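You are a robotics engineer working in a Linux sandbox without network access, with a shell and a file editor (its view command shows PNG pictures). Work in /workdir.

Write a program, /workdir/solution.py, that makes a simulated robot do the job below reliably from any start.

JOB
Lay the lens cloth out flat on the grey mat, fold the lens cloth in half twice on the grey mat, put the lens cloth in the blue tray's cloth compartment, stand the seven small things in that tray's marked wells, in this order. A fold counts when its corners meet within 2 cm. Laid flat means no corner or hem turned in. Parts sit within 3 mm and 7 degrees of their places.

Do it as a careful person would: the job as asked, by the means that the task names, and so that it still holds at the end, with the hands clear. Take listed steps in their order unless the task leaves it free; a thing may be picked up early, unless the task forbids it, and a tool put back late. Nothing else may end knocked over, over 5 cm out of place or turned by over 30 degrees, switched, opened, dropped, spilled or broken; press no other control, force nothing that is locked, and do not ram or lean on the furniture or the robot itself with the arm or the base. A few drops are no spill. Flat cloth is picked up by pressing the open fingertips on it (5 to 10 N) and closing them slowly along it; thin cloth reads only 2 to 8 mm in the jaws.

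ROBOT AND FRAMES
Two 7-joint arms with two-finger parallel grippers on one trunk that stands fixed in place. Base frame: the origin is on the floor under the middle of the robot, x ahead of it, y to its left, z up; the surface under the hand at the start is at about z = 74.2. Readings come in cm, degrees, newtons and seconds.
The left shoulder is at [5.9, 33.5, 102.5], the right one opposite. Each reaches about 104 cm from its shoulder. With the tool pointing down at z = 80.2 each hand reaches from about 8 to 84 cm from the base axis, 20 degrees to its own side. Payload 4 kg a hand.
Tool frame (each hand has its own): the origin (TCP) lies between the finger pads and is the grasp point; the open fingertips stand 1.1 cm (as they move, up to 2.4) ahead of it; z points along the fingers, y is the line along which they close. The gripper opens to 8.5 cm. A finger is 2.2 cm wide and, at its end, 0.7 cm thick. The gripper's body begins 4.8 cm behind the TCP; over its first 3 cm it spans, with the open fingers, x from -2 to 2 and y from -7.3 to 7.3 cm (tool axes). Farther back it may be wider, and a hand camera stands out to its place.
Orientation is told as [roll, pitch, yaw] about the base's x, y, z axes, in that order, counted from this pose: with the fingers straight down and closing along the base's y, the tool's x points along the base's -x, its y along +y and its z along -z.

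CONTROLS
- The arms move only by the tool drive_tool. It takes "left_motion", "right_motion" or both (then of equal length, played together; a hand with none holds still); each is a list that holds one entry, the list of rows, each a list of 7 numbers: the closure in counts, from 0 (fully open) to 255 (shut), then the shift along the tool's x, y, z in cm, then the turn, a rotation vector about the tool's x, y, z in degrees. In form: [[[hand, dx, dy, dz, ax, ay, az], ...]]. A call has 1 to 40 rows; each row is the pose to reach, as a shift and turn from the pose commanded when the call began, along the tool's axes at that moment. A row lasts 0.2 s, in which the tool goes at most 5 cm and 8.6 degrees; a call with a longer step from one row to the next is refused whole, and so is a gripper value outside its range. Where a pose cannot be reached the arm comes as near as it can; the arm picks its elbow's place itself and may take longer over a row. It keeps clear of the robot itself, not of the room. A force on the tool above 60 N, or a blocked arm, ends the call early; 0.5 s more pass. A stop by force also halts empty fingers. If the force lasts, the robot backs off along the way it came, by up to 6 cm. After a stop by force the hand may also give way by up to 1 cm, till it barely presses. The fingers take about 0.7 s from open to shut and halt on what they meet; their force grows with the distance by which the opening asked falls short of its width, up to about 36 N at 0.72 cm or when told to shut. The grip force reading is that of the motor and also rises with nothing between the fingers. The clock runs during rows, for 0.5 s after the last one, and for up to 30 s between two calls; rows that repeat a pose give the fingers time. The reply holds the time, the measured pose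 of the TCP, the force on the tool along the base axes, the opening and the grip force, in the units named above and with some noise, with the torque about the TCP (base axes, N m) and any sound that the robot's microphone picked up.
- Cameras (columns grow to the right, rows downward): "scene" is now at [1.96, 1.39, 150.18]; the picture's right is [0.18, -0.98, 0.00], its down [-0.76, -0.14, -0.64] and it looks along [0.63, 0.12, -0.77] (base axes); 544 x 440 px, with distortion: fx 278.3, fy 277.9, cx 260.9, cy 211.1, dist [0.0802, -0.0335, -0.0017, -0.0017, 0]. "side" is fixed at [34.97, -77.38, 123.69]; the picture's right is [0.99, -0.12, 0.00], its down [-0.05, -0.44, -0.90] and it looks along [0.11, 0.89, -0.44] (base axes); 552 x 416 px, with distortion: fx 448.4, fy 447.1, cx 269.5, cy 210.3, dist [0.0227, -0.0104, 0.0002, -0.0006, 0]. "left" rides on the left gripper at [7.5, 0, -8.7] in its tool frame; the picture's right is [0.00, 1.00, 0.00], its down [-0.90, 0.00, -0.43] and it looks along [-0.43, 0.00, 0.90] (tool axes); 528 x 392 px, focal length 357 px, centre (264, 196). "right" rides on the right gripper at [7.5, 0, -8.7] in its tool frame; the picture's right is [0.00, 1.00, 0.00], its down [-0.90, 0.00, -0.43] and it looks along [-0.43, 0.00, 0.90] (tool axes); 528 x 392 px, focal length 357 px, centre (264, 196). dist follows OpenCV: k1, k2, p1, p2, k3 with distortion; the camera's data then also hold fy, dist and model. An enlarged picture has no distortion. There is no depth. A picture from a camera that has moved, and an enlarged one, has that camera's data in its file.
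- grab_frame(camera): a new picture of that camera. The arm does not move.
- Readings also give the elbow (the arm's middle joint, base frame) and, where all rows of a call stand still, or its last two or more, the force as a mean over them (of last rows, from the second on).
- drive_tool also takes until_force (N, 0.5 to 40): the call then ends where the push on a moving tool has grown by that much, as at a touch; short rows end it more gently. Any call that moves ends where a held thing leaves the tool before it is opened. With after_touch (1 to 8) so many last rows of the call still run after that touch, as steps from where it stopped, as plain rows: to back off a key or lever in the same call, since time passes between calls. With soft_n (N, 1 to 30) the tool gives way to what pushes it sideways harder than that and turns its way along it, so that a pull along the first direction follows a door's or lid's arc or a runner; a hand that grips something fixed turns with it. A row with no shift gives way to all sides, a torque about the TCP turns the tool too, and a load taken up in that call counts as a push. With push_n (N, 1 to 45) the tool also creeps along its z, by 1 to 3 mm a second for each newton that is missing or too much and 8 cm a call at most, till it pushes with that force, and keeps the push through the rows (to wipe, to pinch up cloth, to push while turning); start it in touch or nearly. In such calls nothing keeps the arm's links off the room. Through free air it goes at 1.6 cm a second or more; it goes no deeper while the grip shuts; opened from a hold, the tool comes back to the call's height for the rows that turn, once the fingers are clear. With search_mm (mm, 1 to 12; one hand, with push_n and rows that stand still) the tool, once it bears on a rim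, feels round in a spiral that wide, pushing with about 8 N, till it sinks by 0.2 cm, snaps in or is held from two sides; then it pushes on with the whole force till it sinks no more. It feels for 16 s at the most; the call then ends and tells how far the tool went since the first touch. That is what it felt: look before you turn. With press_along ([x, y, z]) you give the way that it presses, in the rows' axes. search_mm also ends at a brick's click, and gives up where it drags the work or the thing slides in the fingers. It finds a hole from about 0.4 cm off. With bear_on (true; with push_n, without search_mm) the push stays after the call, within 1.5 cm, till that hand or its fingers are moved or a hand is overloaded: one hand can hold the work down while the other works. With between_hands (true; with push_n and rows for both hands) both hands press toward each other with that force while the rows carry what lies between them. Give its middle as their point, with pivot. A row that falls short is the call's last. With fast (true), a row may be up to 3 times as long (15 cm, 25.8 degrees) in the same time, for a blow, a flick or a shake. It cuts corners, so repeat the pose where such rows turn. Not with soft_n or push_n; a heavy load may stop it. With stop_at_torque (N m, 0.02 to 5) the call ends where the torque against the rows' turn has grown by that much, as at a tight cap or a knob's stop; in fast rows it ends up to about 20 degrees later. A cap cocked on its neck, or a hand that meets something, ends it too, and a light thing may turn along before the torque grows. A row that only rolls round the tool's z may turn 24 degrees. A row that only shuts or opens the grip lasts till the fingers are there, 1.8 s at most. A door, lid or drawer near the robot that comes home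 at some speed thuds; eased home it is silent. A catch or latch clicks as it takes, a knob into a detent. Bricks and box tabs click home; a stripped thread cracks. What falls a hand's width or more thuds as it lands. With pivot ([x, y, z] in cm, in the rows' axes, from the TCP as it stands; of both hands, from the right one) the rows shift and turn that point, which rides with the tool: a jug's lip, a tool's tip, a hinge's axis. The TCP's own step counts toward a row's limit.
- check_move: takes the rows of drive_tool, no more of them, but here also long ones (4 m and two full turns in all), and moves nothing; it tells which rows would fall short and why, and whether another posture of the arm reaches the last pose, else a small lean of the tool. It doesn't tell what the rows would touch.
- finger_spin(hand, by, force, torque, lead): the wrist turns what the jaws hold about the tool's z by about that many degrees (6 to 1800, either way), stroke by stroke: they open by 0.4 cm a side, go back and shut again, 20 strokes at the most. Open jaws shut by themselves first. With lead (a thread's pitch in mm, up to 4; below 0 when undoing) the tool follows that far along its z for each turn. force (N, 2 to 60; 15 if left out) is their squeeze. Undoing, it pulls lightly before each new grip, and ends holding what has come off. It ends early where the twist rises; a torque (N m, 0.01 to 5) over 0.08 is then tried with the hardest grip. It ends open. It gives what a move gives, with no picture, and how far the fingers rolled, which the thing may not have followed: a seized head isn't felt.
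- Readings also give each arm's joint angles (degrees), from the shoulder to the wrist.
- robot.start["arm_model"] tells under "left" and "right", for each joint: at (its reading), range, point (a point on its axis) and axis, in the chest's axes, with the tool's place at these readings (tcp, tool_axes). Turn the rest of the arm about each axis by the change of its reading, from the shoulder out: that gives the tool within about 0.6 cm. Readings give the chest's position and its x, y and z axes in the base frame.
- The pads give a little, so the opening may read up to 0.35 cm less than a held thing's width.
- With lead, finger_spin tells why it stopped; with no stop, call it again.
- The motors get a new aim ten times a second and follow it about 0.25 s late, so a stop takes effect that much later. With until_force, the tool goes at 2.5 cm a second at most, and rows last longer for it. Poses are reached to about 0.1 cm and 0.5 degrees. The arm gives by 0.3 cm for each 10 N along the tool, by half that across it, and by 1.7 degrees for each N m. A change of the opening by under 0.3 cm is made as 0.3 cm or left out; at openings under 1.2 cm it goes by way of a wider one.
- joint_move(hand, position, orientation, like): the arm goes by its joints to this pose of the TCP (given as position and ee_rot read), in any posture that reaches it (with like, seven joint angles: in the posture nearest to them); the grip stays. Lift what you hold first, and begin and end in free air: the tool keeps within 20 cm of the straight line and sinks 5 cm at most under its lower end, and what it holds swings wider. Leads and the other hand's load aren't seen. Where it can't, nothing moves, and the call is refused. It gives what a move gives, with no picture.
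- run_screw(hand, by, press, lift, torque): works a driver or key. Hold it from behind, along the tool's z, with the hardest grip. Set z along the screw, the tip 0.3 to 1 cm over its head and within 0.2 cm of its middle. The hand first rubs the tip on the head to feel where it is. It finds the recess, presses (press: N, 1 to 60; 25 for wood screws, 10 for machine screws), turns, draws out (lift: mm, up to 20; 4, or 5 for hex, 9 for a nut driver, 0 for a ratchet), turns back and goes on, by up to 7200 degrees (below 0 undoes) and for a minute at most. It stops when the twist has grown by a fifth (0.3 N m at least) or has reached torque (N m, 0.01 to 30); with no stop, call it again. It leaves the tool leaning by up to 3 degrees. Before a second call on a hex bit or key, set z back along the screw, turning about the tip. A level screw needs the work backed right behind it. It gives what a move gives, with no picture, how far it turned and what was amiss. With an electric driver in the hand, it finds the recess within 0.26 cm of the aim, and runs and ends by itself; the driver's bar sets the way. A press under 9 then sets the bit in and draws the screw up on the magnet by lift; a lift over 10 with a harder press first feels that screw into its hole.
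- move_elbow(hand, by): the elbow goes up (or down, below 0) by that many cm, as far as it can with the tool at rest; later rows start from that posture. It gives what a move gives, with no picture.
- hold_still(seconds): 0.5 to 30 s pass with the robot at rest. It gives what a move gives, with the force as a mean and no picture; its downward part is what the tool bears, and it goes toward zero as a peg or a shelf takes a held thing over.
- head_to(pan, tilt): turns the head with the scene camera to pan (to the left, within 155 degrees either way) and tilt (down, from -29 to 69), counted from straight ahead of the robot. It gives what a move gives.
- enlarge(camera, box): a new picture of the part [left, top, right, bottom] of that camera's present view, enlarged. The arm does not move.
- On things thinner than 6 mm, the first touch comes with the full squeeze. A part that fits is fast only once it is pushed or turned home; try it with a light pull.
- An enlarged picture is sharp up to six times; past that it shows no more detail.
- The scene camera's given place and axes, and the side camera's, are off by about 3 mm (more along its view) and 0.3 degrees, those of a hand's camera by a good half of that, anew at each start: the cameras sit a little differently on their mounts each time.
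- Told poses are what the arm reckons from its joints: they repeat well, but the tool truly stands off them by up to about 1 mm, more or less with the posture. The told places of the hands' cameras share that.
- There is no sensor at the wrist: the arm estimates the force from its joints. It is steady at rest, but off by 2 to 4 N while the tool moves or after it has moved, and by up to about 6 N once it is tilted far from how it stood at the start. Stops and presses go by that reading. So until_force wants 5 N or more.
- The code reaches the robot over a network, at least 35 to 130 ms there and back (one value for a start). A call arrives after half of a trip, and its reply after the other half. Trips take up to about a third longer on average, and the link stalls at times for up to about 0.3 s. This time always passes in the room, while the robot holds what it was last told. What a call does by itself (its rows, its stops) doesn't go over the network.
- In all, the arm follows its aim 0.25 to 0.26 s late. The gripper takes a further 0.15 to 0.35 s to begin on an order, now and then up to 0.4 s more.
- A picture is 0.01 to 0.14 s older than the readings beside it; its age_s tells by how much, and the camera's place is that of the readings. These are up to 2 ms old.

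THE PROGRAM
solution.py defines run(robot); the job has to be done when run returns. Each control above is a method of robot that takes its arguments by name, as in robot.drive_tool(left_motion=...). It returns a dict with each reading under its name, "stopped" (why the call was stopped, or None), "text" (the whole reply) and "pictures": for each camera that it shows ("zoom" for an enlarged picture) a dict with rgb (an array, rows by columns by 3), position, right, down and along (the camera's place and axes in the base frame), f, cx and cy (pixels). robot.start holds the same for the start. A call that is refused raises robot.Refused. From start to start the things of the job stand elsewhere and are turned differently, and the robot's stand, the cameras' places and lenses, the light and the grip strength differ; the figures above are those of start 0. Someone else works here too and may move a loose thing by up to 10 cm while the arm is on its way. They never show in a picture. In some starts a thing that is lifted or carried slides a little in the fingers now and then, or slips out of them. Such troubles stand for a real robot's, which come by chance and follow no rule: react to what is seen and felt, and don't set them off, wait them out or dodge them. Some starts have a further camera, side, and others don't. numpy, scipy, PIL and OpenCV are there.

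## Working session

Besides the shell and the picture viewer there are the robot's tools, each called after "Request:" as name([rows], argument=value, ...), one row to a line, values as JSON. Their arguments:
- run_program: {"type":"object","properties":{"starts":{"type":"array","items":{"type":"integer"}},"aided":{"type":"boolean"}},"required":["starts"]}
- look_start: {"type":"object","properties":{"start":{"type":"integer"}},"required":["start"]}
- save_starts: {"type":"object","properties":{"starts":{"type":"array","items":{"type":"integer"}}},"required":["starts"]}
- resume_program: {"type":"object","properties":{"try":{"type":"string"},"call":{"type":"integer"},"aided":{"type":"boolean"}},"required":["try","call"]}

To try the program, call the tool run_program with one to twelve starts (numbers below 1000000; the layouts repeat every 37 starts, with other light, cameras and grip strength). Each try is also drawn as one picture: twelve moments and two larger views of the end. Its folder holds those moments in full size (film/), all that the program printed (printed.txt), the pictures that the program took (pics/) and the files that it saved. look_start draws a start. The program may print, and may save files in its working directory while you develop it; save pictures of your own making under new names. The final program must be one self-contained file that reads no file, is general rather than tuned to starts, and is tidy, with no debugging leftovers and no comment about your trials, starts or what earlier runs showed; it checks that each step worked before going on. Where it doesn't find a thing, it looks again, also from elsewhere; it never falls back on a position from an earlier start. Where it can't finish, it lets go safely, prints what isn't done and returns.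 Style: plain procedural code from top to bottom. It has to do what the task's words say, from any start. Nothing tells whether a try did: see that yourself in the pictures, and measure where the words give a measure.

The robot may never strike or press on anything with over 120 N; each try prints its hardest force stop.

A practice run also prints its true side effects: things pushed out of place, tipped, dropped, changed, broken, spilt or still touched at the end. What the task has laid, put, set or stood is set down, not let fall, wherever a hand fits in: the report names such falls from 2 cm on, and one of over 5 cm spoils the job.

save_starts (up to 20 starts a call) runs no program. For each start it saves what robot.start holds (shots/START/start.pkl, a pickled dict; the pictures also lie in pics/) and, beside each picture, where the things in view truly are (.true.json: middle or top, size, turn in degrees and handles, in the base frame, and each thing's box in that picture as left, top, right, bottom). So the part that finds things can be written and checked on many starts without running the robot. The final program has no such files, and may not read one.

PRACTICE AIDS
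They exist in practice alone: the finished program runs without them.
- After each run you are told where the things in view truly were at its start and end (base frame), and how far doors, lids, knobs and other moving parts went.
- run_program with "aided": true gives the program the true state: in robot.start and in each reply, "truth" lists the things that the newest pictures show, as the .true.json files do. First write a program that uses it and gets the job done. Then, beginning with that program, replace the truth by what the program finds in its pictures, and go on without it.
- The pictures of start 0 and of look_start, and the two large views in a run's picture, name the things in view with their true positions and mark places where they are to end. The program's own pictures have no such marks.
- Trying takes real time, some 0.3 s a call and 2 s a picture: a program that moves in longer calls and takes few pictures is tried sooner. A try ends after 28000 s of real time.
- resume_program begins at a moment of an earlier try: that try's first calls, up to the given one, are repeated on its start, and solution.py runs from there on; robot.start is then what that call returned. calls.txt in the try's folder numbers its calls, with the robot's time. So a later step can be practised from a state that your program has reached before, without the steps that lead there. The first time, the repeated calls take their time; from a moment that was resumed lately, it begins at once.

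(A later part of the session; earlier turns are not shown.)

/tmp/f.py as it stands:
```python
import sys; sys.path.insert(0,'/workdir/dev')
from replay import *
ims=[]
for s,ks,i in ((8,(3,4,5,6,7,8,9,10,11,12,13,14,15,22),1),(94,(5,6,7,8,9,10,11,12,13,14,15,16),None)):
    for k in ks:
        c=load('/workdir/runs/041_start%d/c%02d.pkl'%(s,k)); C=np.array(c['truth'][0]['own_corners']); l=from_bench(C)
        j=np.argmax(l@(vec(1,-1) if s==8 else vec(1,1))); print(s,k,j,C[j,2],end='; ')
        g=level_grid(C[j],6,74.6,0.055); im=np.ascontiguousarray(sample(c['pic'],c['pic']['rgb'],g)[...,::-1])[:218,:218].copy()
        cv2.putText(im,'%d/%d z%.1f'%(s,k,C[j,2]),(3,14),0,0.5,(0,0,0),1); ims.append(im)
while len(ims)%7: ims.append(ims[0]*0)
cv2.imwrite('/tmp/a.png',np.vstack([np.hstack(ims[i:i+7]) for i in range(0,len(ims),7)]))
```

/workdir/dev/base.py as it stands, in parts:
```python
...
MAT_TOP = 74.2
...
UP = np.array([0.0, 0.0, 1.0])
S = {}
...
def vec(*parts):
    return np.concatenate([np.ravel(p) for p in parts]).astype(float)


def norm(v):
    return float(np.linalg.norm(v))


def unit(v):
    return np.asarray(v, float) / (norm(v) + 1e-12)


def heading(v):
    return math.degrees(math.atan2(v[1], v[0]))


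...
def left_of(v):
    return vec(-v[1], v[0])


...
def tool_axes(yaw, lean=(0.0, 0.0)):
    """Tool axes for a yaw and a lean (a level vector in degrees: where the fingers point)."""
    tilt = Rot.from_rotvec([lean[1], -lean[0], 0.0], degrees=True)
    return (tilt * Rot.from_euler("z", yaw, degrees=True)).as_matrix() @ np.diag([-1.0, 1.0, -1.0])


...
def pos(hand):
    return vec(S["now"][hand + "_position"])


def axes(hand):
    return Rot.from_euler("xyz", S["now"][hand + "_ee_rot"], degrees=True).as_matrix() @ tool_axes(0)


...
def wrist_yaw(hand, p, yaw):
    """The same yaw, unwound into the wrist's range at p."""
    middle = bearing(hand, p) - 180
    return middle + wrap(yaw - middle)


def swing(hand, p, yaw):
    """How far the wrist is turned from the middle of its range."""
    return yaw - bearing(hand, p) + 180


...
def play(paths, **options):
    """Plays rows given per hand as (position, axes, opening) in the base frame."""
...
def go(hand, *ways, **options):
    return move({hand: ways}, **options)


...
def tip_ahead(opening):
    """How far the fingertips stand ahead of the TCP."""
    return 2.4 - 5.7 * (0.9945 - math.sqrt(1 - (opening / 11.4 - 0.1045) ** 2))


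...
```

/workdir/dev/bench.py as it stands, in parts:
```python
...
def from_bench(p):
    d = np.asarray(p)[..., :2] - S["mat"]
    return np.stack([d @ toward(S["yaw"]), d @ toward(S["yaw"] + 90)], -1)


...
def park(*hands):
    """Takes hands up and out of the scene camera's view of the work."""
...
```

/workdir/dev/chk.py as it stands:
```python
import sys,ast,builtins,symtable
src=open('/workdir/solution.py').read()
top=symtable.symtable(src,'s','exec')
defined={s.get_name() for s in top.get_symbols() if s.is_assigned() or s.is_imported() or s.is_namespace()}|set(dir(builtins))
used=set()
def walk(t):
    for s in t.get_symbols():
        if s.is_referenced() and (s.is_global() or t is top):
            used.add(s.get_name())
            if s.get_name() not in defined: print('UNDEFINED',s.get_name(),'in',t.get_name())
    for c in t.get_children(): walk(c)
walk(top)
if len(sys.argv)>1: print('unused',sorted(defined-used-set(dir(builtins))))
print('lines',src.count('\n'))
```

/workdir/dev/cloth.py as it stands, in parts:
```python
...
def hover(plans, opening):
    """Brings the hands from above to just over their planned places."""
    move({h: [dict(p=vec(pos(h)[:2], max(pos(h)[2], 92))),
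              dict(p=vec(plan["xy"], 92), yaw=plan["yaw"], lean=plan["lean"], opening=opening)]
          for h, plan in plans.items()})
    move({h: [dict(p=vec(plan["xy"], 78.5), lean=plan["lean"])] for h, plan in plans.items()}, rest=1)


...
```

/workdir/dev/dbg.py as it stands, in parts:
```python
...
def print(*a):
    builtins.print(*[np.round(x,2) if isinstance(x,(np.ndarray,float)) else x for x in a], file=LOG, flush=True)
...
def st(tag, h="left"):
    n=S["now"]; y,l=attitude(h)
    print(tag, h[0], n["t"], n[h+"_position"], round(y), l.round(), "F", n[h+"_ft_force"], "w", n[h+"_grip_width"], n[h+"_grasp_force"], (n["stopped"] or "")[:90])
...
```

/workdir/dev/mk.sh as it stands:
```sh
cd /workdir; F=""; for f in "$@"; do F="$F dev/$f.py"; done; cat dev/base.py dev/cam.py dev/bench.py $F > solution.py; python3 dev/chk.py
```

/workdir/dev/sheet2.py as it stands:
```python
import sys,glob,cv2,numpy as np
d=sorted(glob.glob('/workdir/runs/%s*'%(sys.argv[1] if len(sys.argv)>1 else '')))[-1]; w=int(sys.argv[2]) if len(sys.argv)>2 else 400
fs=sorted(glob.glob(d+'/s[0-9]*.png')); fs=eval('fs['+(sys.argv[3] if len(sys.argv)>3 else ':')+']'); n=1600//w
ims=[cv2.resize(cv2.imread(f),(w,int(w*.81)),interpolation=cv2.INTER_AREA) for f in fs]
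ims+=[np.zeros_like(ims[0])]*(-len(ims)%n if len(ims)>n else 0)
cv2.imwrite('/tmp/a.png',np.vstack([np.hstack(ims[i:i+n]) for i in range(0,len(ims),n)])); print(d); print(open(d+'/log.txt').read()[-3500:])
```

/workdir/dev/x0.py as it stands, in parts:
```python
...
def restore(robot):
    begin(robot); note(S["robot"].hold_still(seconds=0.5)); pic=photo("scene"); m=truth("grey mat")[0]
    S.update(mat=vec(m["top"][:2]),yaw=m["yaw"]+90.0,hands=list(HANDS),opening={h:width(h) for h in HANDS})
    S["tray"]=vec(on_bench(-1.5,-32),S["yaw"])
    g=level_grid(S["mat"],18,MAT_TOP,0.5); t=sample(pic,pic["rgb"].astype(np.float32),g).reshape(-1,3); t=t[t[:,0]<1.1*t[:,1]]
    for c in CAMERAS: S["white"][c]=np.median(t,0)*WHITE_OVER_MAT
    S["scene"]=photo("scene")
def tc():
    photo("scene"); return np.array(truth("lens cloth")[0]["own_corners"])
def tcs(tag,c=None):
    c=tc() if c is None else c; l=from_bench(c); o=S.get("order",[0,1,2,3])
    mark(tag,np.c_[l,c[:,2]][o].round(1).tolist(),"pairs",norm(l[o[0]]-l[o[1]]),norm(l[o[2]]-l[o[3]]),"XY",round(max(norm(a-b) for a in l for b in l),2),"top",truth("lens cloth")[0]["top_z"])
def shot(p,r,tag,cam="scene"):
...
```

Request:
resume_program(try="041_start40", call=101, aided=true)

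```text
start 40: the program ran to its end; ended at 306 s after 48 calls; force stops 0; side effects: none; picture: runs/044_start40/film.png
truly, at the start (base frame, cm): lens cloth middle [67.0, 28.2, 75.9], its own corners [[61.4, 36.9, 74.1], [68.5, 30.5, 74.1], [72.9, 15.4, 74.1], [63.7, 25.0, 76.2]], 20% lying open; grey mat top [51.5, -5.5, 74.2], turned -90.0 degrees; blue tray's cloth compartment top [44.8, -37.5, 74.4], turned -90.0 degrees; air blower middle [49.9, 32.1, 79.2], turned -85.0 degrees; lens fluid bottle middle [42.6, 27.9, 78.6], turned -23.0 degrees; swab tube middle [37.2, 18.6, 78.5], turned -102.0 degrees; pen torch middle [35.2, 23.0, 78.1], turned -118.0 degrees; lens brush middle [44.2, 23.0, 78.4], turned -74.0 degrees; cover glass box middle [48.1, 17.1, 76.5], turned -14.0 degrees; cover glass box middle [37.0, 38.6, 76.5], turned 97.0 degrees
truly, at the end (base frame, cm): lens cloth middle [48.5, -4.1, 74.4], its own corners [[40.6, -18.3, 74.4], [40.5, -18.4, 74.3], [43.0, 10.9, 74.3], [42.9, 11.2, 74.3]], 51% lying open; grey mat top [51.5, -5.5, 74.2], turned -90.0 degrees; blue tray's cloth compartment top [44.8, -37.5, 74.4], turned -90.0 degrees; air blower middle [49.9, 32.1, 79.2], turned -85.0 degrees; lens fluid bottle middle [42.6, 27.9, 78.6], turned -23.0 degrees; swab tube middle [37.2, 18.6, 78.5], turned -102.0 degrees; pen torch middle [35.2, 23.0, 78.1], turned -118.0 degrees; lens brush middle [44.2, 23.0, 78.4], turned -74.0 degrees; cover glass box middle [48.1, 17.1, 76.5], turned -14.0 degrees; cover glass box middle [37.0, 38.6, 76.5], turned 97.0 degrees; lens care tray middle [50.0, -37.5, 75.7], turned -90.0 degrees
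```

```bash
cd /workdir; python3 dev/sheet2.py 044 530
```

```text
/workdir/runs/044_start40
#8 t=232 rt=8 flat [[15.0, -15.1, 74.3], [-14.7, -15.9, 74.3], [14.5, 13.9, 76.1], [-14.6, 14.0, 74.3]] pairs 29.71 29.1 XY 41.72 top 76.1
#22 t=266 rt=94 fold1 [[-11.2, -13.1, 74.3], [-10.0, -15.2, 74.3], [-8.6, 16.4, 74.3], [-10.9, 14.5, 74.3]] pairs 2.42 2.98 XY 31.63 top 76.4
#29 t=279 rt=125 stroke [-1.2  2.1] [[-11.2, -13.1, 74.3], [-11.4, -12.9, 74.3], [-8.6, 16.4, 74.3], [-10.8, 14.5, 74.3]] pairs 0.28 2.91 XY 29.61 top 76.3
#36 t=290 rt=156 stroke [2.2 1.9] [[-11.0, -12.9, 74.3], [-10.9, -12.0, 74.4], [-8.5, 16.4, 74.3], [-8.1, 17.1, 74.3]] pairs 0.91 0.81 XY 30.14 top 75.9
#43 t=303 rt=180 stroke [-0.1 -0.9] [[-11.0, -12.9, 74.3], [-10.9, -12.8, 74.4], [-8.5, 16.4, 74.3], [-8.6, 16.7, 74.3]] pairs 0.14 0.32 XY 29.7 top 75.3
#48 t=306 rt=189 squared [[-11.0, -12.9, 74.3], [-10.9, -12.8, 74.4], [-8.5, 16.4, 74.3], [-8.6, 16.7, 74.3]] pairs 0.14 0.32 XY 29.7 top 75.3
```

View /tmp/a.png

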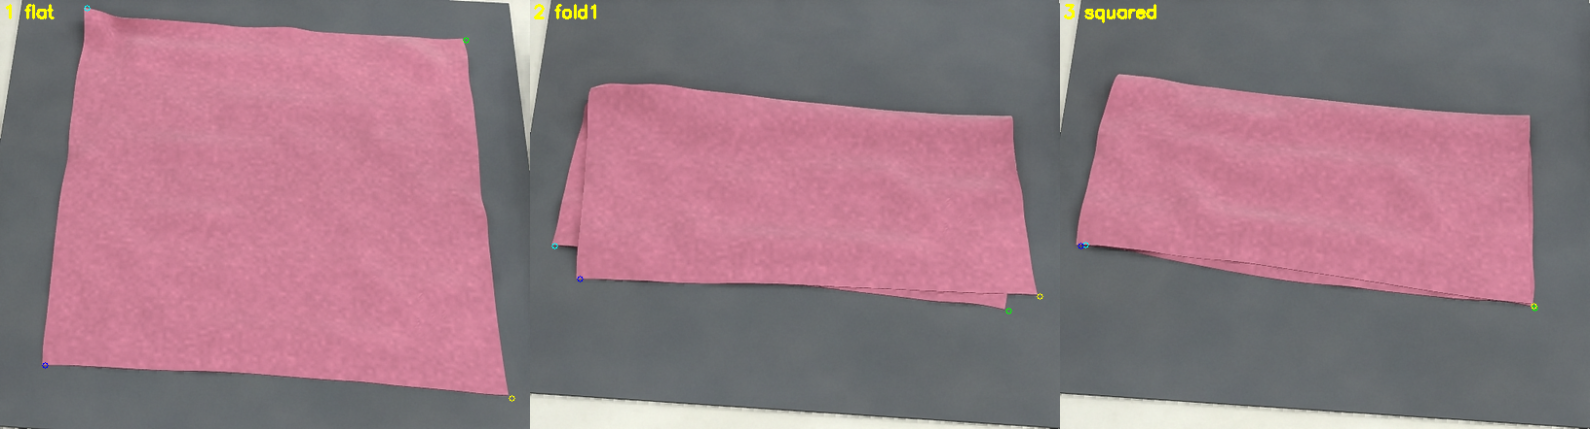

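```bash
cd /workdir; cat > dev/x1.py <<'E'
def scoop2(hand, edge, inward, opening=6.8, outside=0.7):
    xy = edge + (opening / 2 - outside) * inward
    yaw = min((wrist_yaw(hand, xy, heading(inward) + quarter) for quarter in (90, -90)), key=lambda y: abs(swing(hand, xy, y)))
    hover({hand: dict(xy=xy, yaw=yaw, lean=4 * inward)}, opening)
    go(hand, dict(p=vec(xy, MAT_TOP + 0.4 + tip_ahead(opening)), step=1))
    gaps = vec([opening] * 3, np.linspace(opening, 1.5, 11), [1.5] * 3)
    play({hand: [(pos(hand) + vec((opening - g) / 2 * inward, 0), axes(hand), g * (k < 14)) for k, g in enumerate(gaps)]}, push_n=8)
    st("scoop",hand)
def tipgo(h,*stops,**k):
    """stops: (xy of the fingertips, their height, lean)"""
    go(h,*[dict(p=vec(xy,z)-2.35*tool_axes(0,lean)[:,2],lean=lean,step=1.2) for xy,z,lean in stops],**k)
def setup(robot):
    restore(robot); c=tc(); l=from_bench(c)
    S["order"]=ORDER
    return c[ORDER,:2]
E
cat > dev/e32.py <<'E'
def run(robot):
    restore(robot); c=tc(); S["order"]=list(np.argsort(from_bench(c)[:,1]+0.01*c[:,2])); c=c[S["order"],:2]
    h="right"; r,l=c[:2].mean(0),c[2:].mean(0); way=unit(l-r); inw=-left_of(way); mid=(r+l)/2+6.5*inw; M=vec(mid,75)
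    scoop2(h,mid-norm(l-r)/2*way,way); shot(M,17,"scoop")
    tipgo(h,(mid-7*way,78.5,0*way),(mid-3*way,81.5,0*way),(mid,82.3,0*way),rest=1); shot(M,17,"top"); st("top",h)
    tipgo(h,(mid+4*way,81,-10*way),(mid+7*way,78.3,-20*way),(mid+8.5*way,75.8,-25*way),rest=1); shot(M,17,"down"); st("down",h)
    go(h,dict(opening=3.5),rest=4); shot(M+vec(8*way,0),9,"open")
    tipgo(h,(mid+12*way,75.8,-25*way),rest=1); shot(M+vec(8*way,0),9,"sweep1")
    tipgo(h,(mid+18*way,75.8,-25*way),rest=1); shot(M+vec(8*way,0),9,"sweep2")
    go(h,dict(p=pos(h)+10*UP)); park(h); shot(M+vec(7*way,0),11,"end")
E
sh dev/mk.sh see cloth fold dbg x0 x1 e32
```

```text
UNDEFINED ORDER in setup
lines 1290
```

Request:
resume_program(try="044_start40", call=48, aided=true)

```text
start 40: the program ran to its end; ended at 154 s after 26 calls; force stops 0; side effects: none; picture: runs/045_start40/film.png
truly, at the start (base frame, cm): lens cloth middle [67.0, 28.2, 75.9], its own corners [[61.4, 36.9, 74.1], [68.5, 30.5, 74.1], [72.9, 15.4, 74.1], [63.7, 25.0, 76.2]], 20% lying open; grey mat top [51.5, -5.5, 74.2], turned -90.0 degrees; blue tray's cloth compartment top [44.8, -37.5, 74.4], turned -90.0 degrees; air blower middle [49.9, 32.1, 79.2], turned -85.0 degrees; lens fluid bottle middle [42.6, 27.9, 78.6], turned -23.0 degrees; swab tube middle [37.2, 18.6, 78.5], turned -102.0 degrees; pen torch middle [35.2, 23.0, 78.1], turned -118.0 degrees; lens brush middle [44.2, 23.0, 78.4], turned -74.0 degrees; cover glass box middle [48.1, 17.1, 76.5], turned -14.0 degrees; cover glass box middle [37.0, 38.6, 76.5], turned 97.0 degrees
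truly, at the end (base frame, cm): lens cloth middle [54.0, 3.9, 75.1], its own corners [[37.0, -2.0, 74.7], [48.9, -6.8, 74.9], [63.3, 4.5, 75.5], [55.4, 2.5, 74.4]], 32% lying open; grey mat top [51.5, -5.5, 74.2], turned -90.0 degrees; blue tray's cloth compartment top [44.8, -37.5, 74.4], turned -90.0 degrees; air blower middle [49.9, 32.1, 79.2], turned -85.0 degrees; lens fluid bottle middle [42.6, 27.9, 78.6], turned -23.0 degrees; swab tube middle [37.2, 18.6, 78.5], turned -102.0 degrees; pen torch middle [35.2, 23.0, 78.1], turned -118.0 degrees; lens brush middle [44.2, 23.0, 78.4], turned -74.0 degrees; cover glass box middle [48.1, 17.1, 76.5], turned -14.0 degrees; cover glass box middle [37.0, 38.6, 76.5], turned 97.0 degrees; lens care tray middle [50.0, -37.5, 75.7], turned -90.0 degrees
```

```bash
cd /workdir; python3 dev/sheet2.py 045 400; tail -3 runs/044_start40/calls.txt; head -3 runs/044_start40/calls.txt
```

```text
/workdir/runs/045_start40
scoop r 128.8 [50.47, -7.96, 76.55] -64 [3. 2.] F [-7.2, -1.5, 7.2] w 0.0 25.9 
#9 t=129 rt=28 scoop [[-2.6, -1.3, 74.9], [-14.5, 3.5, 74.7], [3.9, 8.0, 74.4], [11.8, 10.0, 75.5]] pairs 12.83 8.15 XY 27.09 top 77.8
#11 t=132 rt=33 top [[-2.6, -1.3, 74.9], [-14.5, 3.5, 74.7], [3.9, 8.0, 74.4], [11.8, 10.0, 75.5]] pairs 12.83 8.15 XY 27.09 top 77.8
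top r 132.2 [54.08, -6.32, 84.28] -64 [0. 0.] F [-1.9, -0.8, 0.0] w 0.0 26.1 
#13 t=136 rt=38 down [[-2.6, -1.3, 74.9], [-14.5, 3.5, 74.7], [3.9, 8.0, 74.4], [11.8, 10.0, 75.5]] pairs 12.83 8.15 XY 27.09 top 77.8
down r 135.9 [62.66, -2.09, 78.23] -63 [-9. -3.] F [-8.3, -4.7, 4.2] w 0.0 26.1 
#15 t=139 rt=42 open [[-2.6, -1.3, 74.9], [-14.5, 3.5, 74.7], [3.9, 8.0, 74.4], [11.8, 10.0, 75.5]] pairs 12.83 8.15 XY 27.09 top 77.8
#17 t=140 rt=44 sweep1 [[-2.6, -1.3, 74.9], [-14.5, 3.5, 74.7], [3.9, 8.0, 74.4], [11.8, 10.0, 75.5]] pairs 12.83 8.15 XY 27.09 top 77.8
#19 t=141 rt=46 sweep2 [[-2.6, -1.3, 74.9], [-14.5, 3.5, 74.7], [3.9, 8.0, 74.4], [11.8, 10.0, 75.5]] pairs 12.83 8.15 XY 27.09 top 77.8
    #20 drive_tool stopped in row 3 (right hand): the arm was blocked (hand on the other arm); the commanded pose is now the meas
    #21 drive_tool stopped in row 6 (right hand): the arm was blocked; the commanded pose is now the measured one
#26 t=154 rt=64 end [[-2.6, -1.3, 74.9], [-14.5, 3.5, 74.7], [3.9, 8.0, 74.4], [11.8, 10.0, 75.5]] pairs 12.83 8.15 XY 27.09 top 77.8

147 303.0 s grab_frame
148 306.2 s drive_tool
149 306.2 s enlarge
1 0.1 s grab_frame
2 6.5 s joint_move
3 16.9 s joint_move
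```

View /tmp/a.png

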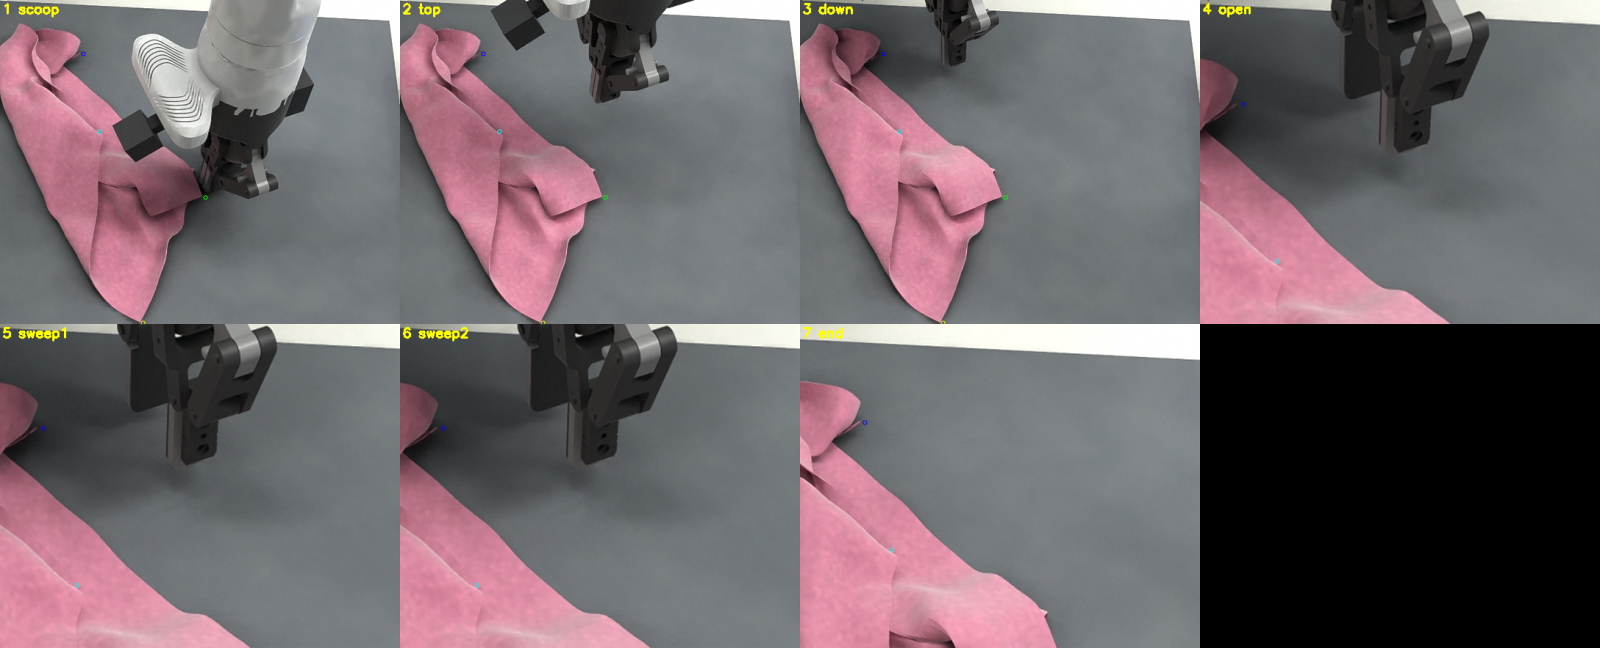

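Request:
resume_program(try="044_start40", call=149, aided=true)

```text
start 40: the program ran to its end; ended at 341 s after 22 calls; force stops 0; side effects: none; picture: runs/046_start40/film.png
truly, at the start (base frame, cm): lens cloth middle [67.0, 28.2, 75.9], its own corners [[61.4, 36.9, 74.1], [68.5, 30.5, 74.1], [72.9, 15.4, 74.1], [63.7, 25.0, 76.2]], 20% lying open; grey mat top [51.5, -5.5, 74.2], turned -90.0 degrees; blue tray's cloth compartment top [44.8, -37.5, 74.4], turned -90.0 degrees; air blower middle [49.9, 32.1, 79.2], turned -85.0 degrees; lens fluid bottle middle [42.6, 27.9, 78.6], turned -23.0 degrees; swab tube middle [37.2, 18.6, 78.5], turned -102.0 degrees; pen torch middle [35.2, 23.0, 78.1], turned -118.0 degrees; lens brush middle [44.2, 23.0, 78.4], turned -74.0 degrees; cover glass box middle [48.1, 17.1, 76.5], turned -14.0 degrees; cover glass box middle [37.0, 38.6, 76.5], turned 97.0 degrees
truly, at the end (base frame, cm): lens cloth middle [49.0, 2.9, 74.6], its own corners [[43.4, 10.4, 74.8], [42.6, 4.5, 75.5], [43.0, 10.9, 74.3], [42.9, 11.3, 74.3]], 26% lying open; grey mat top [51.5, -5.5, 74.2], turned -90.0 degrees; blue tray's cloth compartment top [44.8, -37.5, 74.4], turned -90.0 degrees; air blower middle [49.9, 32.1, 79.2], turned -85.0 degrees; lens fluid bottle middle [42.6, 27.9, 78.6], turned -23.0 degrees; swab tube middle [37.2, 18.6, 78.5], turned -102.0 degrees; pen torch middle [35.2, 23.0, 78.1], turned -118.0 degrees; lens brush middle [44.2, 23.0, 78.4], turned -74.0 degrees; cover glass box middle [48.2, 22.3, 74.9], turned -5.0 degrees; cover glass box middle [37.0, 38.6, 76.5], turned 97.0 degrees; lens care tray middle [50.0, -37.5, 75.7], turned -90.0 degrees
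```

```bash
cd /workdir; python3 dev/sheet2.py 046 400
```

```text
/workdir/runs/046_start40
scoop r 323.4 [47.56, -13.8, 76.66] -185 [0. 4.] F [-2.2, -5.4, 7.2] w 0.68 7.3 
#9 t=323 rt=49 scoop [[-8.8, -10.2, 76.7], [-9.1, -10.3, 76.9], [-8.5, 16.4, 74.3], [-8.6, 16.7, 74.3]] pairs 0.32 0.32 XY 27.0 top 77.6
#11 t=327 rt=65 top [[-8.8, 0.4, 84.0], [-9.2, 0.4, 84.2], [-8.5, 16.4, 74.3], [-8.6, 16.8, 74.3]] pairs 0.4 0.41 XY 16.41 top 84.9
top r 326.9 [48.07, -3.93, 84.27] -185 [-0.  0.] F [-1.5, -0.6, -0.6] w 0.29 33.0 
#13 t=330 rt=81 down [[-7.9, 9.7, 78.3], [-8.4, 9.8, 78.5], [-8.5, 16.4, 74.3], [-8.6, 16.8, 74.3]] pairs 0.51 0.41 XY 7.13 top 78.5
down r 329.9 [49.04, 5.22, 77.82] -185 [ -2. -25.] F [-1.6, 1.0, -0.6] w 0.29 32.6 
#15 t=332 rt=88 open [[-9.0, 9.9, 75.0], [-8.9, 11.8, 77.3], [-8.5, 16.4, 74.3], [-8.6, 16.8, 74.3]] pairs 1.9 0.41 XY 6.91 top 77.3
#17 t=333 rt=94 sweep1 [[-8.9, 9.9, 75.5], [-8.1, 15.9, 74.9], [-8.5, 16.4, 74.3], [-8.6, 16.8, 74.3]] pairs 6.05 0.41 XY 6.91 top 77.1
#19 t=335 rt=99 sweep2 [[-8.9, 10.0, 75.5], [-8.1, 15.9, 74.8], [-8.5, 16.4, 74.3], [-8.6, 16.8, 74.3]] pairs 5.95 0.41 XY 6.81 top 77.1
#22 t=341 rt=105 end [[-8.9, 10.0, 75.5], [-8.1, 15.9, 74.8], [-8.5, 16.4, 74.3], [-8.6, 16.8, 74.3]] pairs 5.95 0.41 XY 6.81 top 77.1
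```

View /tmp/a.png

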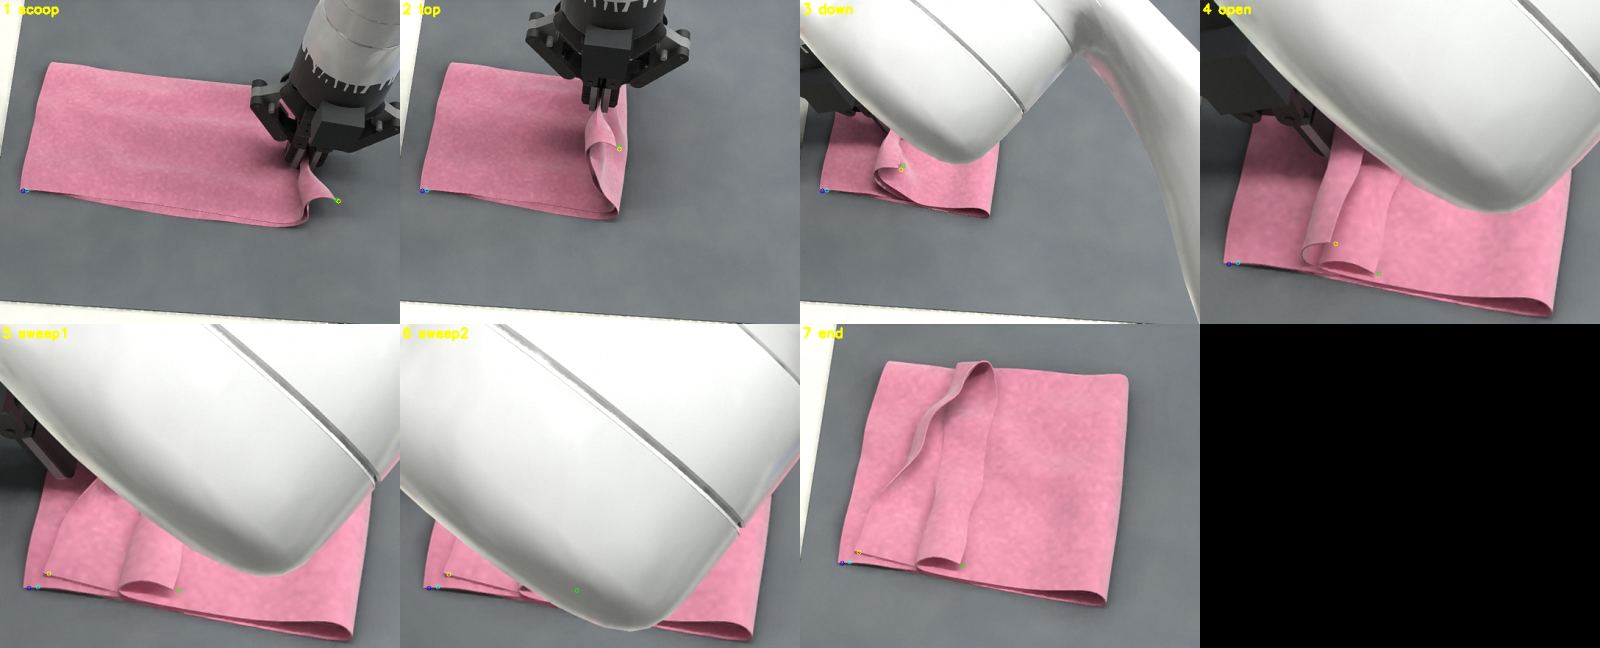

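```bash
cd /workdir; cat > dev/e33.py <<'E'
def run(robot):
    restore(robot); S["opening"]["right"]=0; c=tc(); S["order"]=list(np.argsort(from_bench(c)[:,1]+0.01*c[:,2]))
    h="right"; r,l=vec(40.55,-18.35),vec(42.95,11.05); way=unit(l-r); inw=-left_of(way); mid=(r+l)/2+6.5*inw; M=vec(mid,75)
    tipgo(h,(mid-7*way,78.5,0*way),(mid-3*way,81.5,0*way),(mid,82.3,-10*way),(mid+4.5*way,81.3,-30*way),rest=1); shot(M,17,"top"); st("top",h)
    go(h,dict(opening=6),rest=4); shot(M+vec(8*way,0),9,"open")
    go(h,dict(p=pos(h)-5*axes(h)[:,2],step=2),dict(p=pos(h)-5*axes(h)[:,2]+8*UP)); park(h); shot(M+vec(7*way,0),11,"end")
E
sed -i '/^def setup/,$d' dev/x1.py; sh dev/mk.sh see cloth fold dbg x0 x1 e33; sed -n 155,159p runs/046_start40/calls.txt
```

```text
lines 1282
155 313.4 s drive_tool
156 314.7 s drive_tool
157 323.4 s drive_tool
158 323.5 s enlarge
159 326.9 s drive_tool
```

Request:
resume_program(try="046_start40", call=157, aided=true)

```text
start 40: the program ran to its end; ended at 337 s after 11 calls; force stops 0; side effects: none; picture: runs/047_start40/film.png
truly, at the start (base frame, cm): lens cloth middle [67.0, 28.2, 75.9], its own corners [[61.4, 36.9, 74.1], [68.5, 30.5, 74.1], [72.9, 15.4, 74.1], [63.7, 25.0, 76.2]], 20% lying open; grey mat top [51.5, -5.5, 74.2], turned -90.0 degrees; blue tray's cloth compartment top [44.8, -37.5, 74.4], turned -90.0 degrees; air blower middle [49.9, 32.1, 79.2], turned -85.0 degrees; lens fluid bottle middle [42.6, 27.9, 78.6], turned -23.0 degrees; swab tube middle [37.2, 18.6, 78.5], turned -102.0 degrees; pen torch middle [35.2, 23.0, 78.1], turned -118.0 degrees; lens brush middle [44.2, 23.0, 78.4], turned -74.0 degrees; cover glass box middle [48.1, 17.1, 76.5], turned -14.0 degrees; cover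 glass box middle [37.0, 38.6, 76.5], turned 97.0 degrees
truly, at the end (base frame, cm): lens cloth middle [48.9, 2.2, 74.5], its own corners [[42.7, 8.6, 74.7], [43.5, 7.6, 75.1], [43.0, 10.9, 74.3], [42.9, 11.3, 74.3]], 29% lying open; grey mat top [51.5, -5.5, 74.2], turned -90.0 degrees; blue tray's cloth compartment top [44.8, -37.5, 74.4], turned -90.0 degrees; air blower middle [49.9, 32.1, 79.2], turned -85.0 degrees; lens fluid bottle middle [42.6, 27.9, 78.6], turned -23.0 degrees; swab tube middle [37.2, 18.6, 78.5], turned -102.0 degrees; pen torch middle [35.2, 23.0, 78.1], turned -118.0 degrees; lens brush middle [44.2, 23.0, 78.4], turned -74.0 degrees; cover glass box middle [48.1, 17.1, 76.5], turned -14.0 degrees; cover glass box middle [37.0, 38.6, 76.5], turned 97.0 degrees; lens care tray middle [50.0, -37.5, 75.7], turned -90.0 degrees
```

```bash
cd /workdir; python3 dev/sheet2.py 047 400
```

```text
/workdir/runs/047_start40
#6 t=329 rt=29 top [[-9.0, 6.6, 83.3], [-8.5, 6.5, 83.1], [-8.5, 16.4, 74.3], [-8.6, 16.8, 74.3]] pairs 0.51 0.41 XY 10.3 top 83.3
top r 329.1 [48.51, 1.71, 82.87] -185 [ -2. -30.] F [-1.9, 0.8, -0.4] w 0.29 31.9 
#8 t=331 rt=37 open [[-8.8, 14.1, 74.7], [-8.0, 13.1, 75.1], [-8.5, 16.4, 74.3], [-8.6, 16.8, 74.3]] pairs 1.28 0.41 XY 3.75 top 76.5
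#11 t=337 rt=43 end [[-8.8, 14.1, 74.7], [-8.0, 13.1, 75.1], [-8.5, 16.4, 74.3], [-8.6, 16.8, 74.3]] pairs 1.28 0.41 XY 3.75 top 76.5
```

View /tmp/a.png

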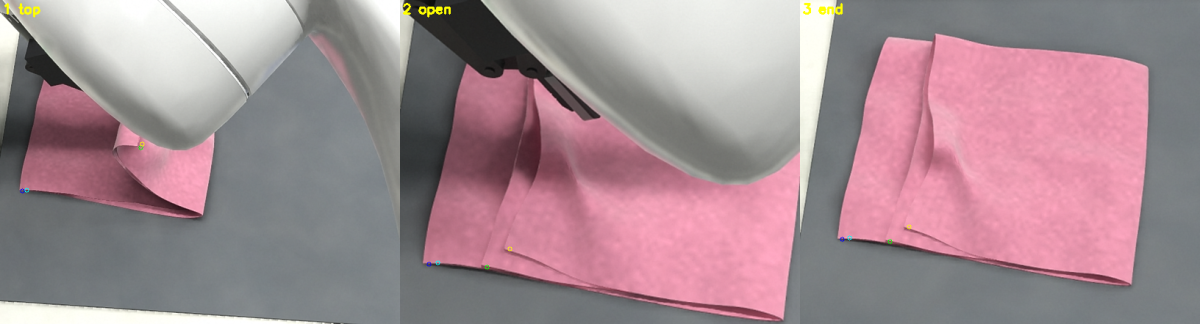

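```bash
cd /workdir; sed -i 's/(mid,82.3,-10\*way),(mid+4.5\*way,81.3,-30\*way),rest=1)/(mid,82.3,-10*way),(mid+4.5*way,82,-20*way),(mid+8.7*way,79.8,-30*way),rest=1)/' dev/e33.py; sh dev/mk.sh see cloth fold dbg x0 x1 e33
```

```text
lines 1282
```

Request:
resume_program(try="046_start40", call=157, aided=true)

```text
start 40: the program ran to its end; ended at 339 s after 11 calls; force stops 0; side effects: none; picture: runs/048_start40/film.png
truly, at the start (base frame, cm): lens cloth middle [67.0, 28.2, 75.9], its own corners [[61.4, 36.9, 74.1], [68.5, 30.5, 74.1], [72.9, 15.4, 74.1], [63.7, 25.0, 76.2]], 20% lying open; grey mat top [51.5, -5.5, 74.2], turned -90.0 degrees; blue tray's cloth compartment top [44.8, -37.5, 74.4], turned -90.0 degrees; air blower middle [49.9, 32.1, 79.2], turned -85.0 degrees; lens fluid bottle middle [42.6, 27.9, 78.6], turned -23.0 degrees; swab tube middle [37.2, 18.6, 78.5], turned -102.0 degrees; pen torch middle [35.2, 23.0, 78.1], turned -118.0 degrees; lens brush middle [44.2, 23.0, 78.4], turned -74.0 degrees; cover glass box middle [48.1, 17.1, 76.5], turned -14.0 degrees; cover glass box middle [37.0, 38.6, 76.5], turned 97.0 degrees
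truly, at the end (base frame, cm): lens cloth middle [49.1, 3.6, 74.6], its own corners [[43.4, 11.9, 75.0], [44.2, 9.6, 77.2], [42.9, 10.9, 74.3], [42.8, 11.3, 74.3]], 26% lying open; grey mat top [51.5, -5.5, 74.2], turned -90.0 degrees; blue tray's cloth compartment top [44.8, -37.5, 74.4], turned -90.0 degrees; air blower middle [49.9, 32.1, 79.2], turned -85.0 degrees; lens fluid bottle middle [42.6, 27.9, 78.6], turned -23.0 degrees; swab tube middle [37.2, 18.6, 78.5], turned -102.0 degrees; pen torch middle [35.2, 23.0, 78.1], turned -118.0 degrees; lens brush middle [44.2, 23.0, 78.4], turned -74.0 degrees; cover glass box middle [48.1, 17.1, 76.5], turned -14.0 degrees; cover glass box middle [37.0, 38.6, 76.5], turned 97.0 degrees; lens care tray middle [50.0, -37.5, 75.7], turned -90.0 degrees
```

```bash
cd /workdir; python3 dev/sheet2.py 048 400
```

```text
/workdir/runs/048_start40
#6 t=330 rt=40 top [[-8.5, 10.7, 82.1], [-8.0, 10.6, 81.8], [-8.5, 16.4, 74.3], [-8.6, 16.8, 74.3]] pairs 0.51 0.41 XY 6.23 top 82.1
top r 330.2 [48.94, 5.92, 81.44] -185 [ -2. -30.] F [-1.0, 1.1, -1.0] w 0.29 31.9 
#8 t=332 rt=49 open [[-8.1, 17.4, 75.0], [-7.3, 15.1, 77.2], [-8.6, 16.4, 74.3], [-8.7, 16.8, 74.3]] pairs 2.44 0.41 XY 2.44 top 77.2
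#11 t=339 rt=57 end [[-8.1, 17.4, 75.0], [-7.3, 15.1, 77.2], [-8.6, 16.4, 74.3], [-8.7, 16.8, 74.3]] pairs 2.44 0.41 XY 2.44 top 77.2
```

View /tmp/a.png

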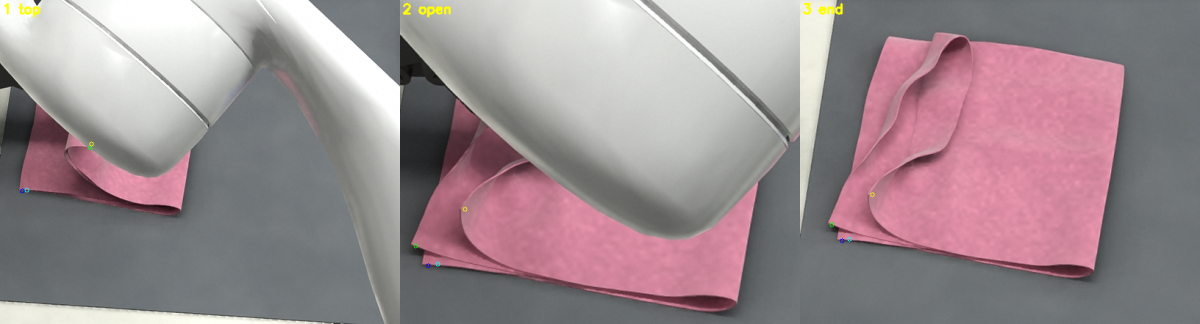

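```bash
cd /workdir; sed -i 's/(mid+8.7\*way,79.8,-30\*way),rest=1)/(mid+8.4*way,79.8,-20*way),(mid+5.5*way,82.7,-20*way),rest=1)/' dev/e33.py; sh dev/mk.sh see cloth fold dbg x0 x1 e33
```

```text
lines 1282
```

Request:
resume_program(try="046_start40", call=157, aided=true)

```text
start 40: the program ran to its end; ended at 338 s after 11 calls; force stops 0; side effects: none; picture: runs/049_start40/film.png
truly, at the start (base frame, cm): lens cloth middle [67.0, 28.2, 75.9], its own corners [[61.4, 36.9, 74.1], [68.5, 30.5, 74.1], [72.9, 15.4, 74.1], [63.7, 25.0, 76.2]], 20% lying open; grey mat top [51.5, -5.5, 74.2], turned -90.0 degrees; blue tray's cloth compartment top [44.8, -37.5, 74.4], turned -90.0 degrees; air blower middle [49.9, 32.1, 79.2], turned -85.0 degrees; lens fluid bottle middle [42.6, 27.9, 78.6], turned -23.0 degrees; swab tube middle [37.2, 18.6, 78.5], turned -102.0 degrees; pen torch middle [35.2, 23.0, 78.1], turned -118.0 degrees; lens brush middle [44.2, 23.0, 78.4], turned -74.0 degrees; cover glass box middle [48.1, 17.1, 76.5], turned -14.0 degrees; cover glass box middle [37.0, 38.6, 76.5], turned 97.0 degrees
truly, at the end (base frame, cm): lens cloth middle [48.8, 1.9, 74.7], its own corners [[41.7, -2.6, 75.0], [42.2, -0.7, 74.7], [43.0, 10.9, 74.3], [42.9, 11.3, 74.3]], 26% lying open; grey mat top [51.5, -5.5, 74.2], turned -90.0 degrees; blue tray's cloth compartment top [44.8, -37.5, 74.4], turned -90.0 degrees; air blower middle [49.9, 32.1, 79.2], turned -85.0 degrees; lens fluid bottle middle [42.6, 27.9, 78.6], turned -23.0 degrees; swab tube middle [37.2, 18.6, 78.5], turned -102.0 degrees; pen torch middle [35.2, 23.0, 78.1], turned -118.0 degrees; lens brush middle [44.2, 23.0, 78.4], turned -74.0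 degrees; cover glass box middle [48.1, 17.1, 76.5], turned -14.0 degrees; cover glass box middle [37.0, 38.6, 76.5], turned 97.0 degrees; lens care tray middle [50.0, -37.5, 75.7], turned -90.0 degrees
```

```bash
cd /workdir; python3 dev/sheet2.py 049 400
```

```text
/workdir/runs/049_start40
#6 t=331 rt=40 top [[-8.8, 6.9, 84.9], [-8.3, 6.9, 84.6], [-8.5, 16.4, 74.3], [-8.6, 16.8, 74.3]] pairs 0.5 0.41 XY 9.9 top 84.9
top r 330.7 [48.6, 2.34, 84.47] -185 [ -2. -20.] F [-2.0, 0.7, -0.9] w 0.29 31.9 
#8 t=333 rt=48 open [[-9.8, 2.9, 75.0], [-9.3, 4.8, 74.7], [-8.5, 16.4, 74.3], [-8.6, 16.8, 74.3]] pairs 1.96 0.41 XY 13.95 top 77.4
#11 t=338 rt=54 end [[-9.8, 2.9, 75.0], [-9.3, 4.8, 74.7], [-8.5, 16.4, 74.3], [-8.6, 16.8, 74.3]] pairs 1.96 0.41 XY 13.95 top 77.4
```

View /tmp/a.png

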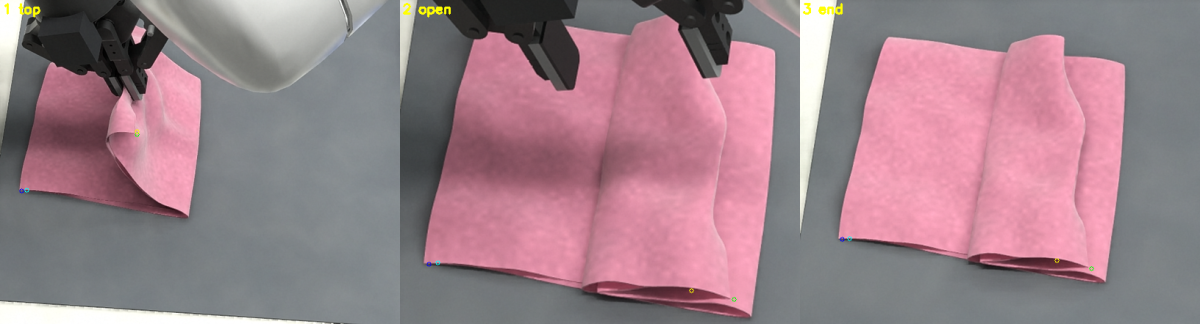

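```bash
cd /workdir; cat >> dev/x1.py <<'E'
def sweep(h,start,shift,opening=8.5,raise_=0.35,yaw=None):
    p=vec(start,80); yaws=[wrist_yaw(h,p,heading(shift)+a) for a in (0,180)]; yaw=min(yaws,key=lambda y:abs(swing(h,p,y)))
    go(h,dict(p=vec(pos(h)[:2],max(pos(h)[2],82))),dict(p=vec(start,82),yaw=yaw,lean=(0,0),opening=opening),dict(p=vec(start,76+tip_ahead(opening))),rest=1)
    go(h,dict(p=pos(h)-3*UP,step=0.4),until_force=5); print("  touch tips z",pos(h)[2]-tip_ahead(opening))
    go(h,dict(p=pos(h)+raise_*UP),dict(p=pos(h)+vec(shift,raise_),step=0.8),rest=1); print("  swept tips z",pos(h)[2]-tip_ahead(opening))
    go(h,dict(p=pos(h)+8*UP))
E
cat > dev/e34.py <<'E'
def run(robot):
    restore(robot); S["opening"]["right"]=0; c=tc(); S["order"]=list(np.argsort(from_bench(c)[:,1]+0.01*c[:,2]))
    h="right"; r,l=vec(40.55,-18.35),vec(42.95,11.05); way=unit(l-r); inw=-left_of(way); mid=(r+l)/2+6.5*inw; M=vec(mid,75)
    tipgo(h,(mid-7*way,78.5,0*way),(mid-3*way,81.5,0*way),(mid,82.3,0*way),(mid+5*way,81.5,-5*way),(mid+8.5*way,78.5,-10*way),(mid+9.2*way,76,-10*way),rest=1); tcs("down")
    go(h,dict(opening=4.5),rest=4); go(h,dict(p=pos(h)+7*UP,step=2)); shot(M+vec(7*way,0),11,"open")
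    sweep(h,mid+0.8*inw+4*way,11*way); park(h); shot(M+vec(7*way,0),11,"end")
E
sh dev/mk.sh see cloth fold dbg x0 x1 e34
```

```text
lines 1288
```

Request:
resume_program(try="046_start40", call=157, aided=true)

```text
start 40: the program ran to its end; ended at 350 s after 15 calls; force stops 0; side effects: none; picture: runs/050_start40/film.png
truly, at the start (base frame, cm): lens cloth middle [67.0, 28.2, 75.9], its own corners [[61.4, 36.9, 74.1], [68.5, 30.5, 74.1], [72.9, 15.4, 74.1], [63.7, 25.0, 76.2]], 20% lying open; grey mat top [51.5, -5.5, 74.2], turned -90.0 degrees; blue tray's cloth compartment top [44.8, -37.5, 74.4], turned -90.0 degrees; air blower middle [49.9, 32.1, 79.2], turned -85.0 degrees; lens fluid bottle middle [42.6, 27.9, 78.6], turned -23.0 degrees; swab tube middle [37.2, 18.6, 78.5], turned -102.0 degrees; pen torch middle [35.2, 23.0, 78.1], turned -118.0 degrees; lens brush middle [44.2, 23.0, 78.4], turned -74.0 degrees; cover glass box middle [48.1, 17.1, 76.5], turned -14.0 degrees; cover glass box middle [37.0, 38.6, 76.5], turned 97.0 degrees
truly, at the end (base frame, cm): lens cloth middle [49.2, 5.7, 74.6], its own corners [[43.3, 15.3, 74.3], [42.7, 10.5, 75.1], [42.9, 10.9, 74.3], [42.8, 11.4, 74.3]], 26% lying open; grey mat top [51.5, -5.5, 74.2], turned -90.0 degrees; blue tray's cloth compartment top [44.8, -37.5, 74.4], turned -90.0 degrees; air blower middle [49.9, 32.1, 79.2], turned -85.0 degrees; lens fluid bottle middle [42.6, 27.9, 78.6], turned -23.0 degrees; swab tube middle [37.2, 18.6, 78.5], turned -102.0 degrees; pen torch middle [35.2, 23.0, 78.1], turned -118.0 degrees; lens brush middle [44.2, 23.0, 78.4], turned -74.0 degrees; cover glass box middle [48.1, 17.1, 76.5], turned -14.0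 degrees; cover glass box middle [37.0, 38.6, 76.5], turned 97.0 degrees; lens care tray middle [50.0, -37.5, 75.7], turned -90.0 degrees
```

```bash
cd /workdir; python3 dev/sheet2.py 050 530
```

```text
/workdir/runs/050_start40
#6 t=330 rt=36 down [[-8.5, 10.1, 78.1], [-8.1, 10.1, 77.9], [-8.5, 16.4, 74.3], [-8.6, 16.8, 74.3]] pairs 0.4 0.41 XY 6.72 top 78.5
#9 t=334 rt=47 open [[-9.0, 11.4, 75.9], [-9.1, 10.8, 75.6], [-8.6, 16.4, 74.3], [-8.6, 16.8, 74.3]] pairs 0.61 0.4 XY 6.02 top 76.0
  touch tips z 74.41
  swept tips z 74.73
#15 t=350 rt=87 end [[-8.2, 20.8, 74.3], [-8.8, 16.0, 75.1], [-8.6, 16.4, 74.3], [-8.7, 16.9, 74.3]] pairs 4.84 0.51 XY 4.84 top 76.8
```

View /tmp/a.png

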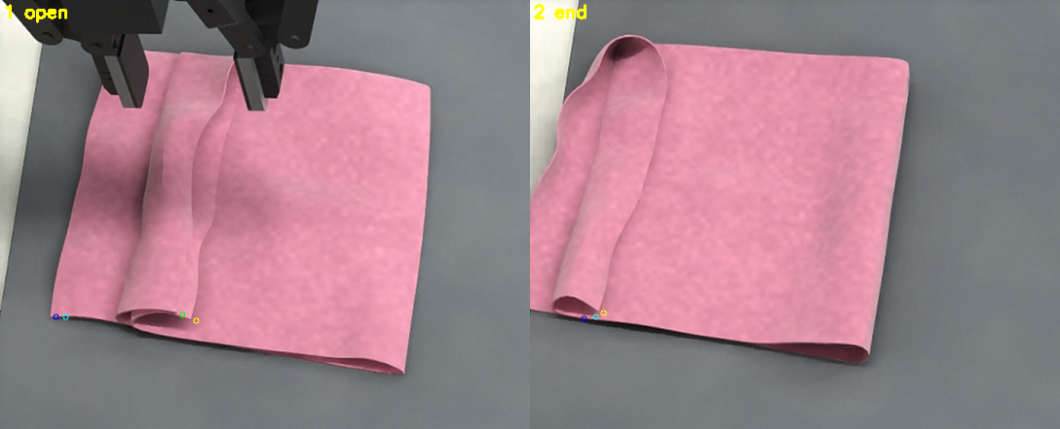

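```bash
cd /workdir; cat >> dev/x1.py <<'E'
def sweep(h,start,shift,opening=8.5,z=75.25):
    p=vec(start,80); yaws=[wrist_yaw(h,p,heading(shift)+a) for a in (0,180)]; yaw=min(yaws,key=lambda y:abs(swing(h,p,y))); z+=tip_ahead(opening)
    go(h,dict(p=vec(pos(h)[:2],max(pos(h)[2],82))),dict(p=vec(start,82),yaw=yaw,lean=(0,0),opening=opening),dict(p=vec(start,z),step=1.5),rest=1)
    go(h,dict(p=vec(start+shift,z),step=0.8),rest=1)
    go(h,dict(p=pos(h)+8*UP))
E
cat > dev/e35.py <<'E'
def run(robot):
    restore(robot); c=tc(); S["order"]=list(np.argsort(from_bench(c)[:,1]+0.01*c[:,2]))
    h="right"; r,l=vec(40.55,-18.35),vec(42.95,11.05); way=unit(l-r); inw=-left_of(way); mid=(r+l)/2+6.5*inw; M=vec(mid,75)
    sweep(h,mid+0.8*inw+4*way,11*way); park(h); shot(M+vec(7*way,0),11,"end")
E
sh dev/mk.sh see cloth fold dbg x0 x1 e35; sed -n 163,167p runs/050_start40/calls.txt
```

```text
lines 1291
163 330.6 s grab_frame
164 332.7 s drive_tool
165 334.1 s drive_tool
166 334.2 s enlarge
167 337.9 s drive_tool
```

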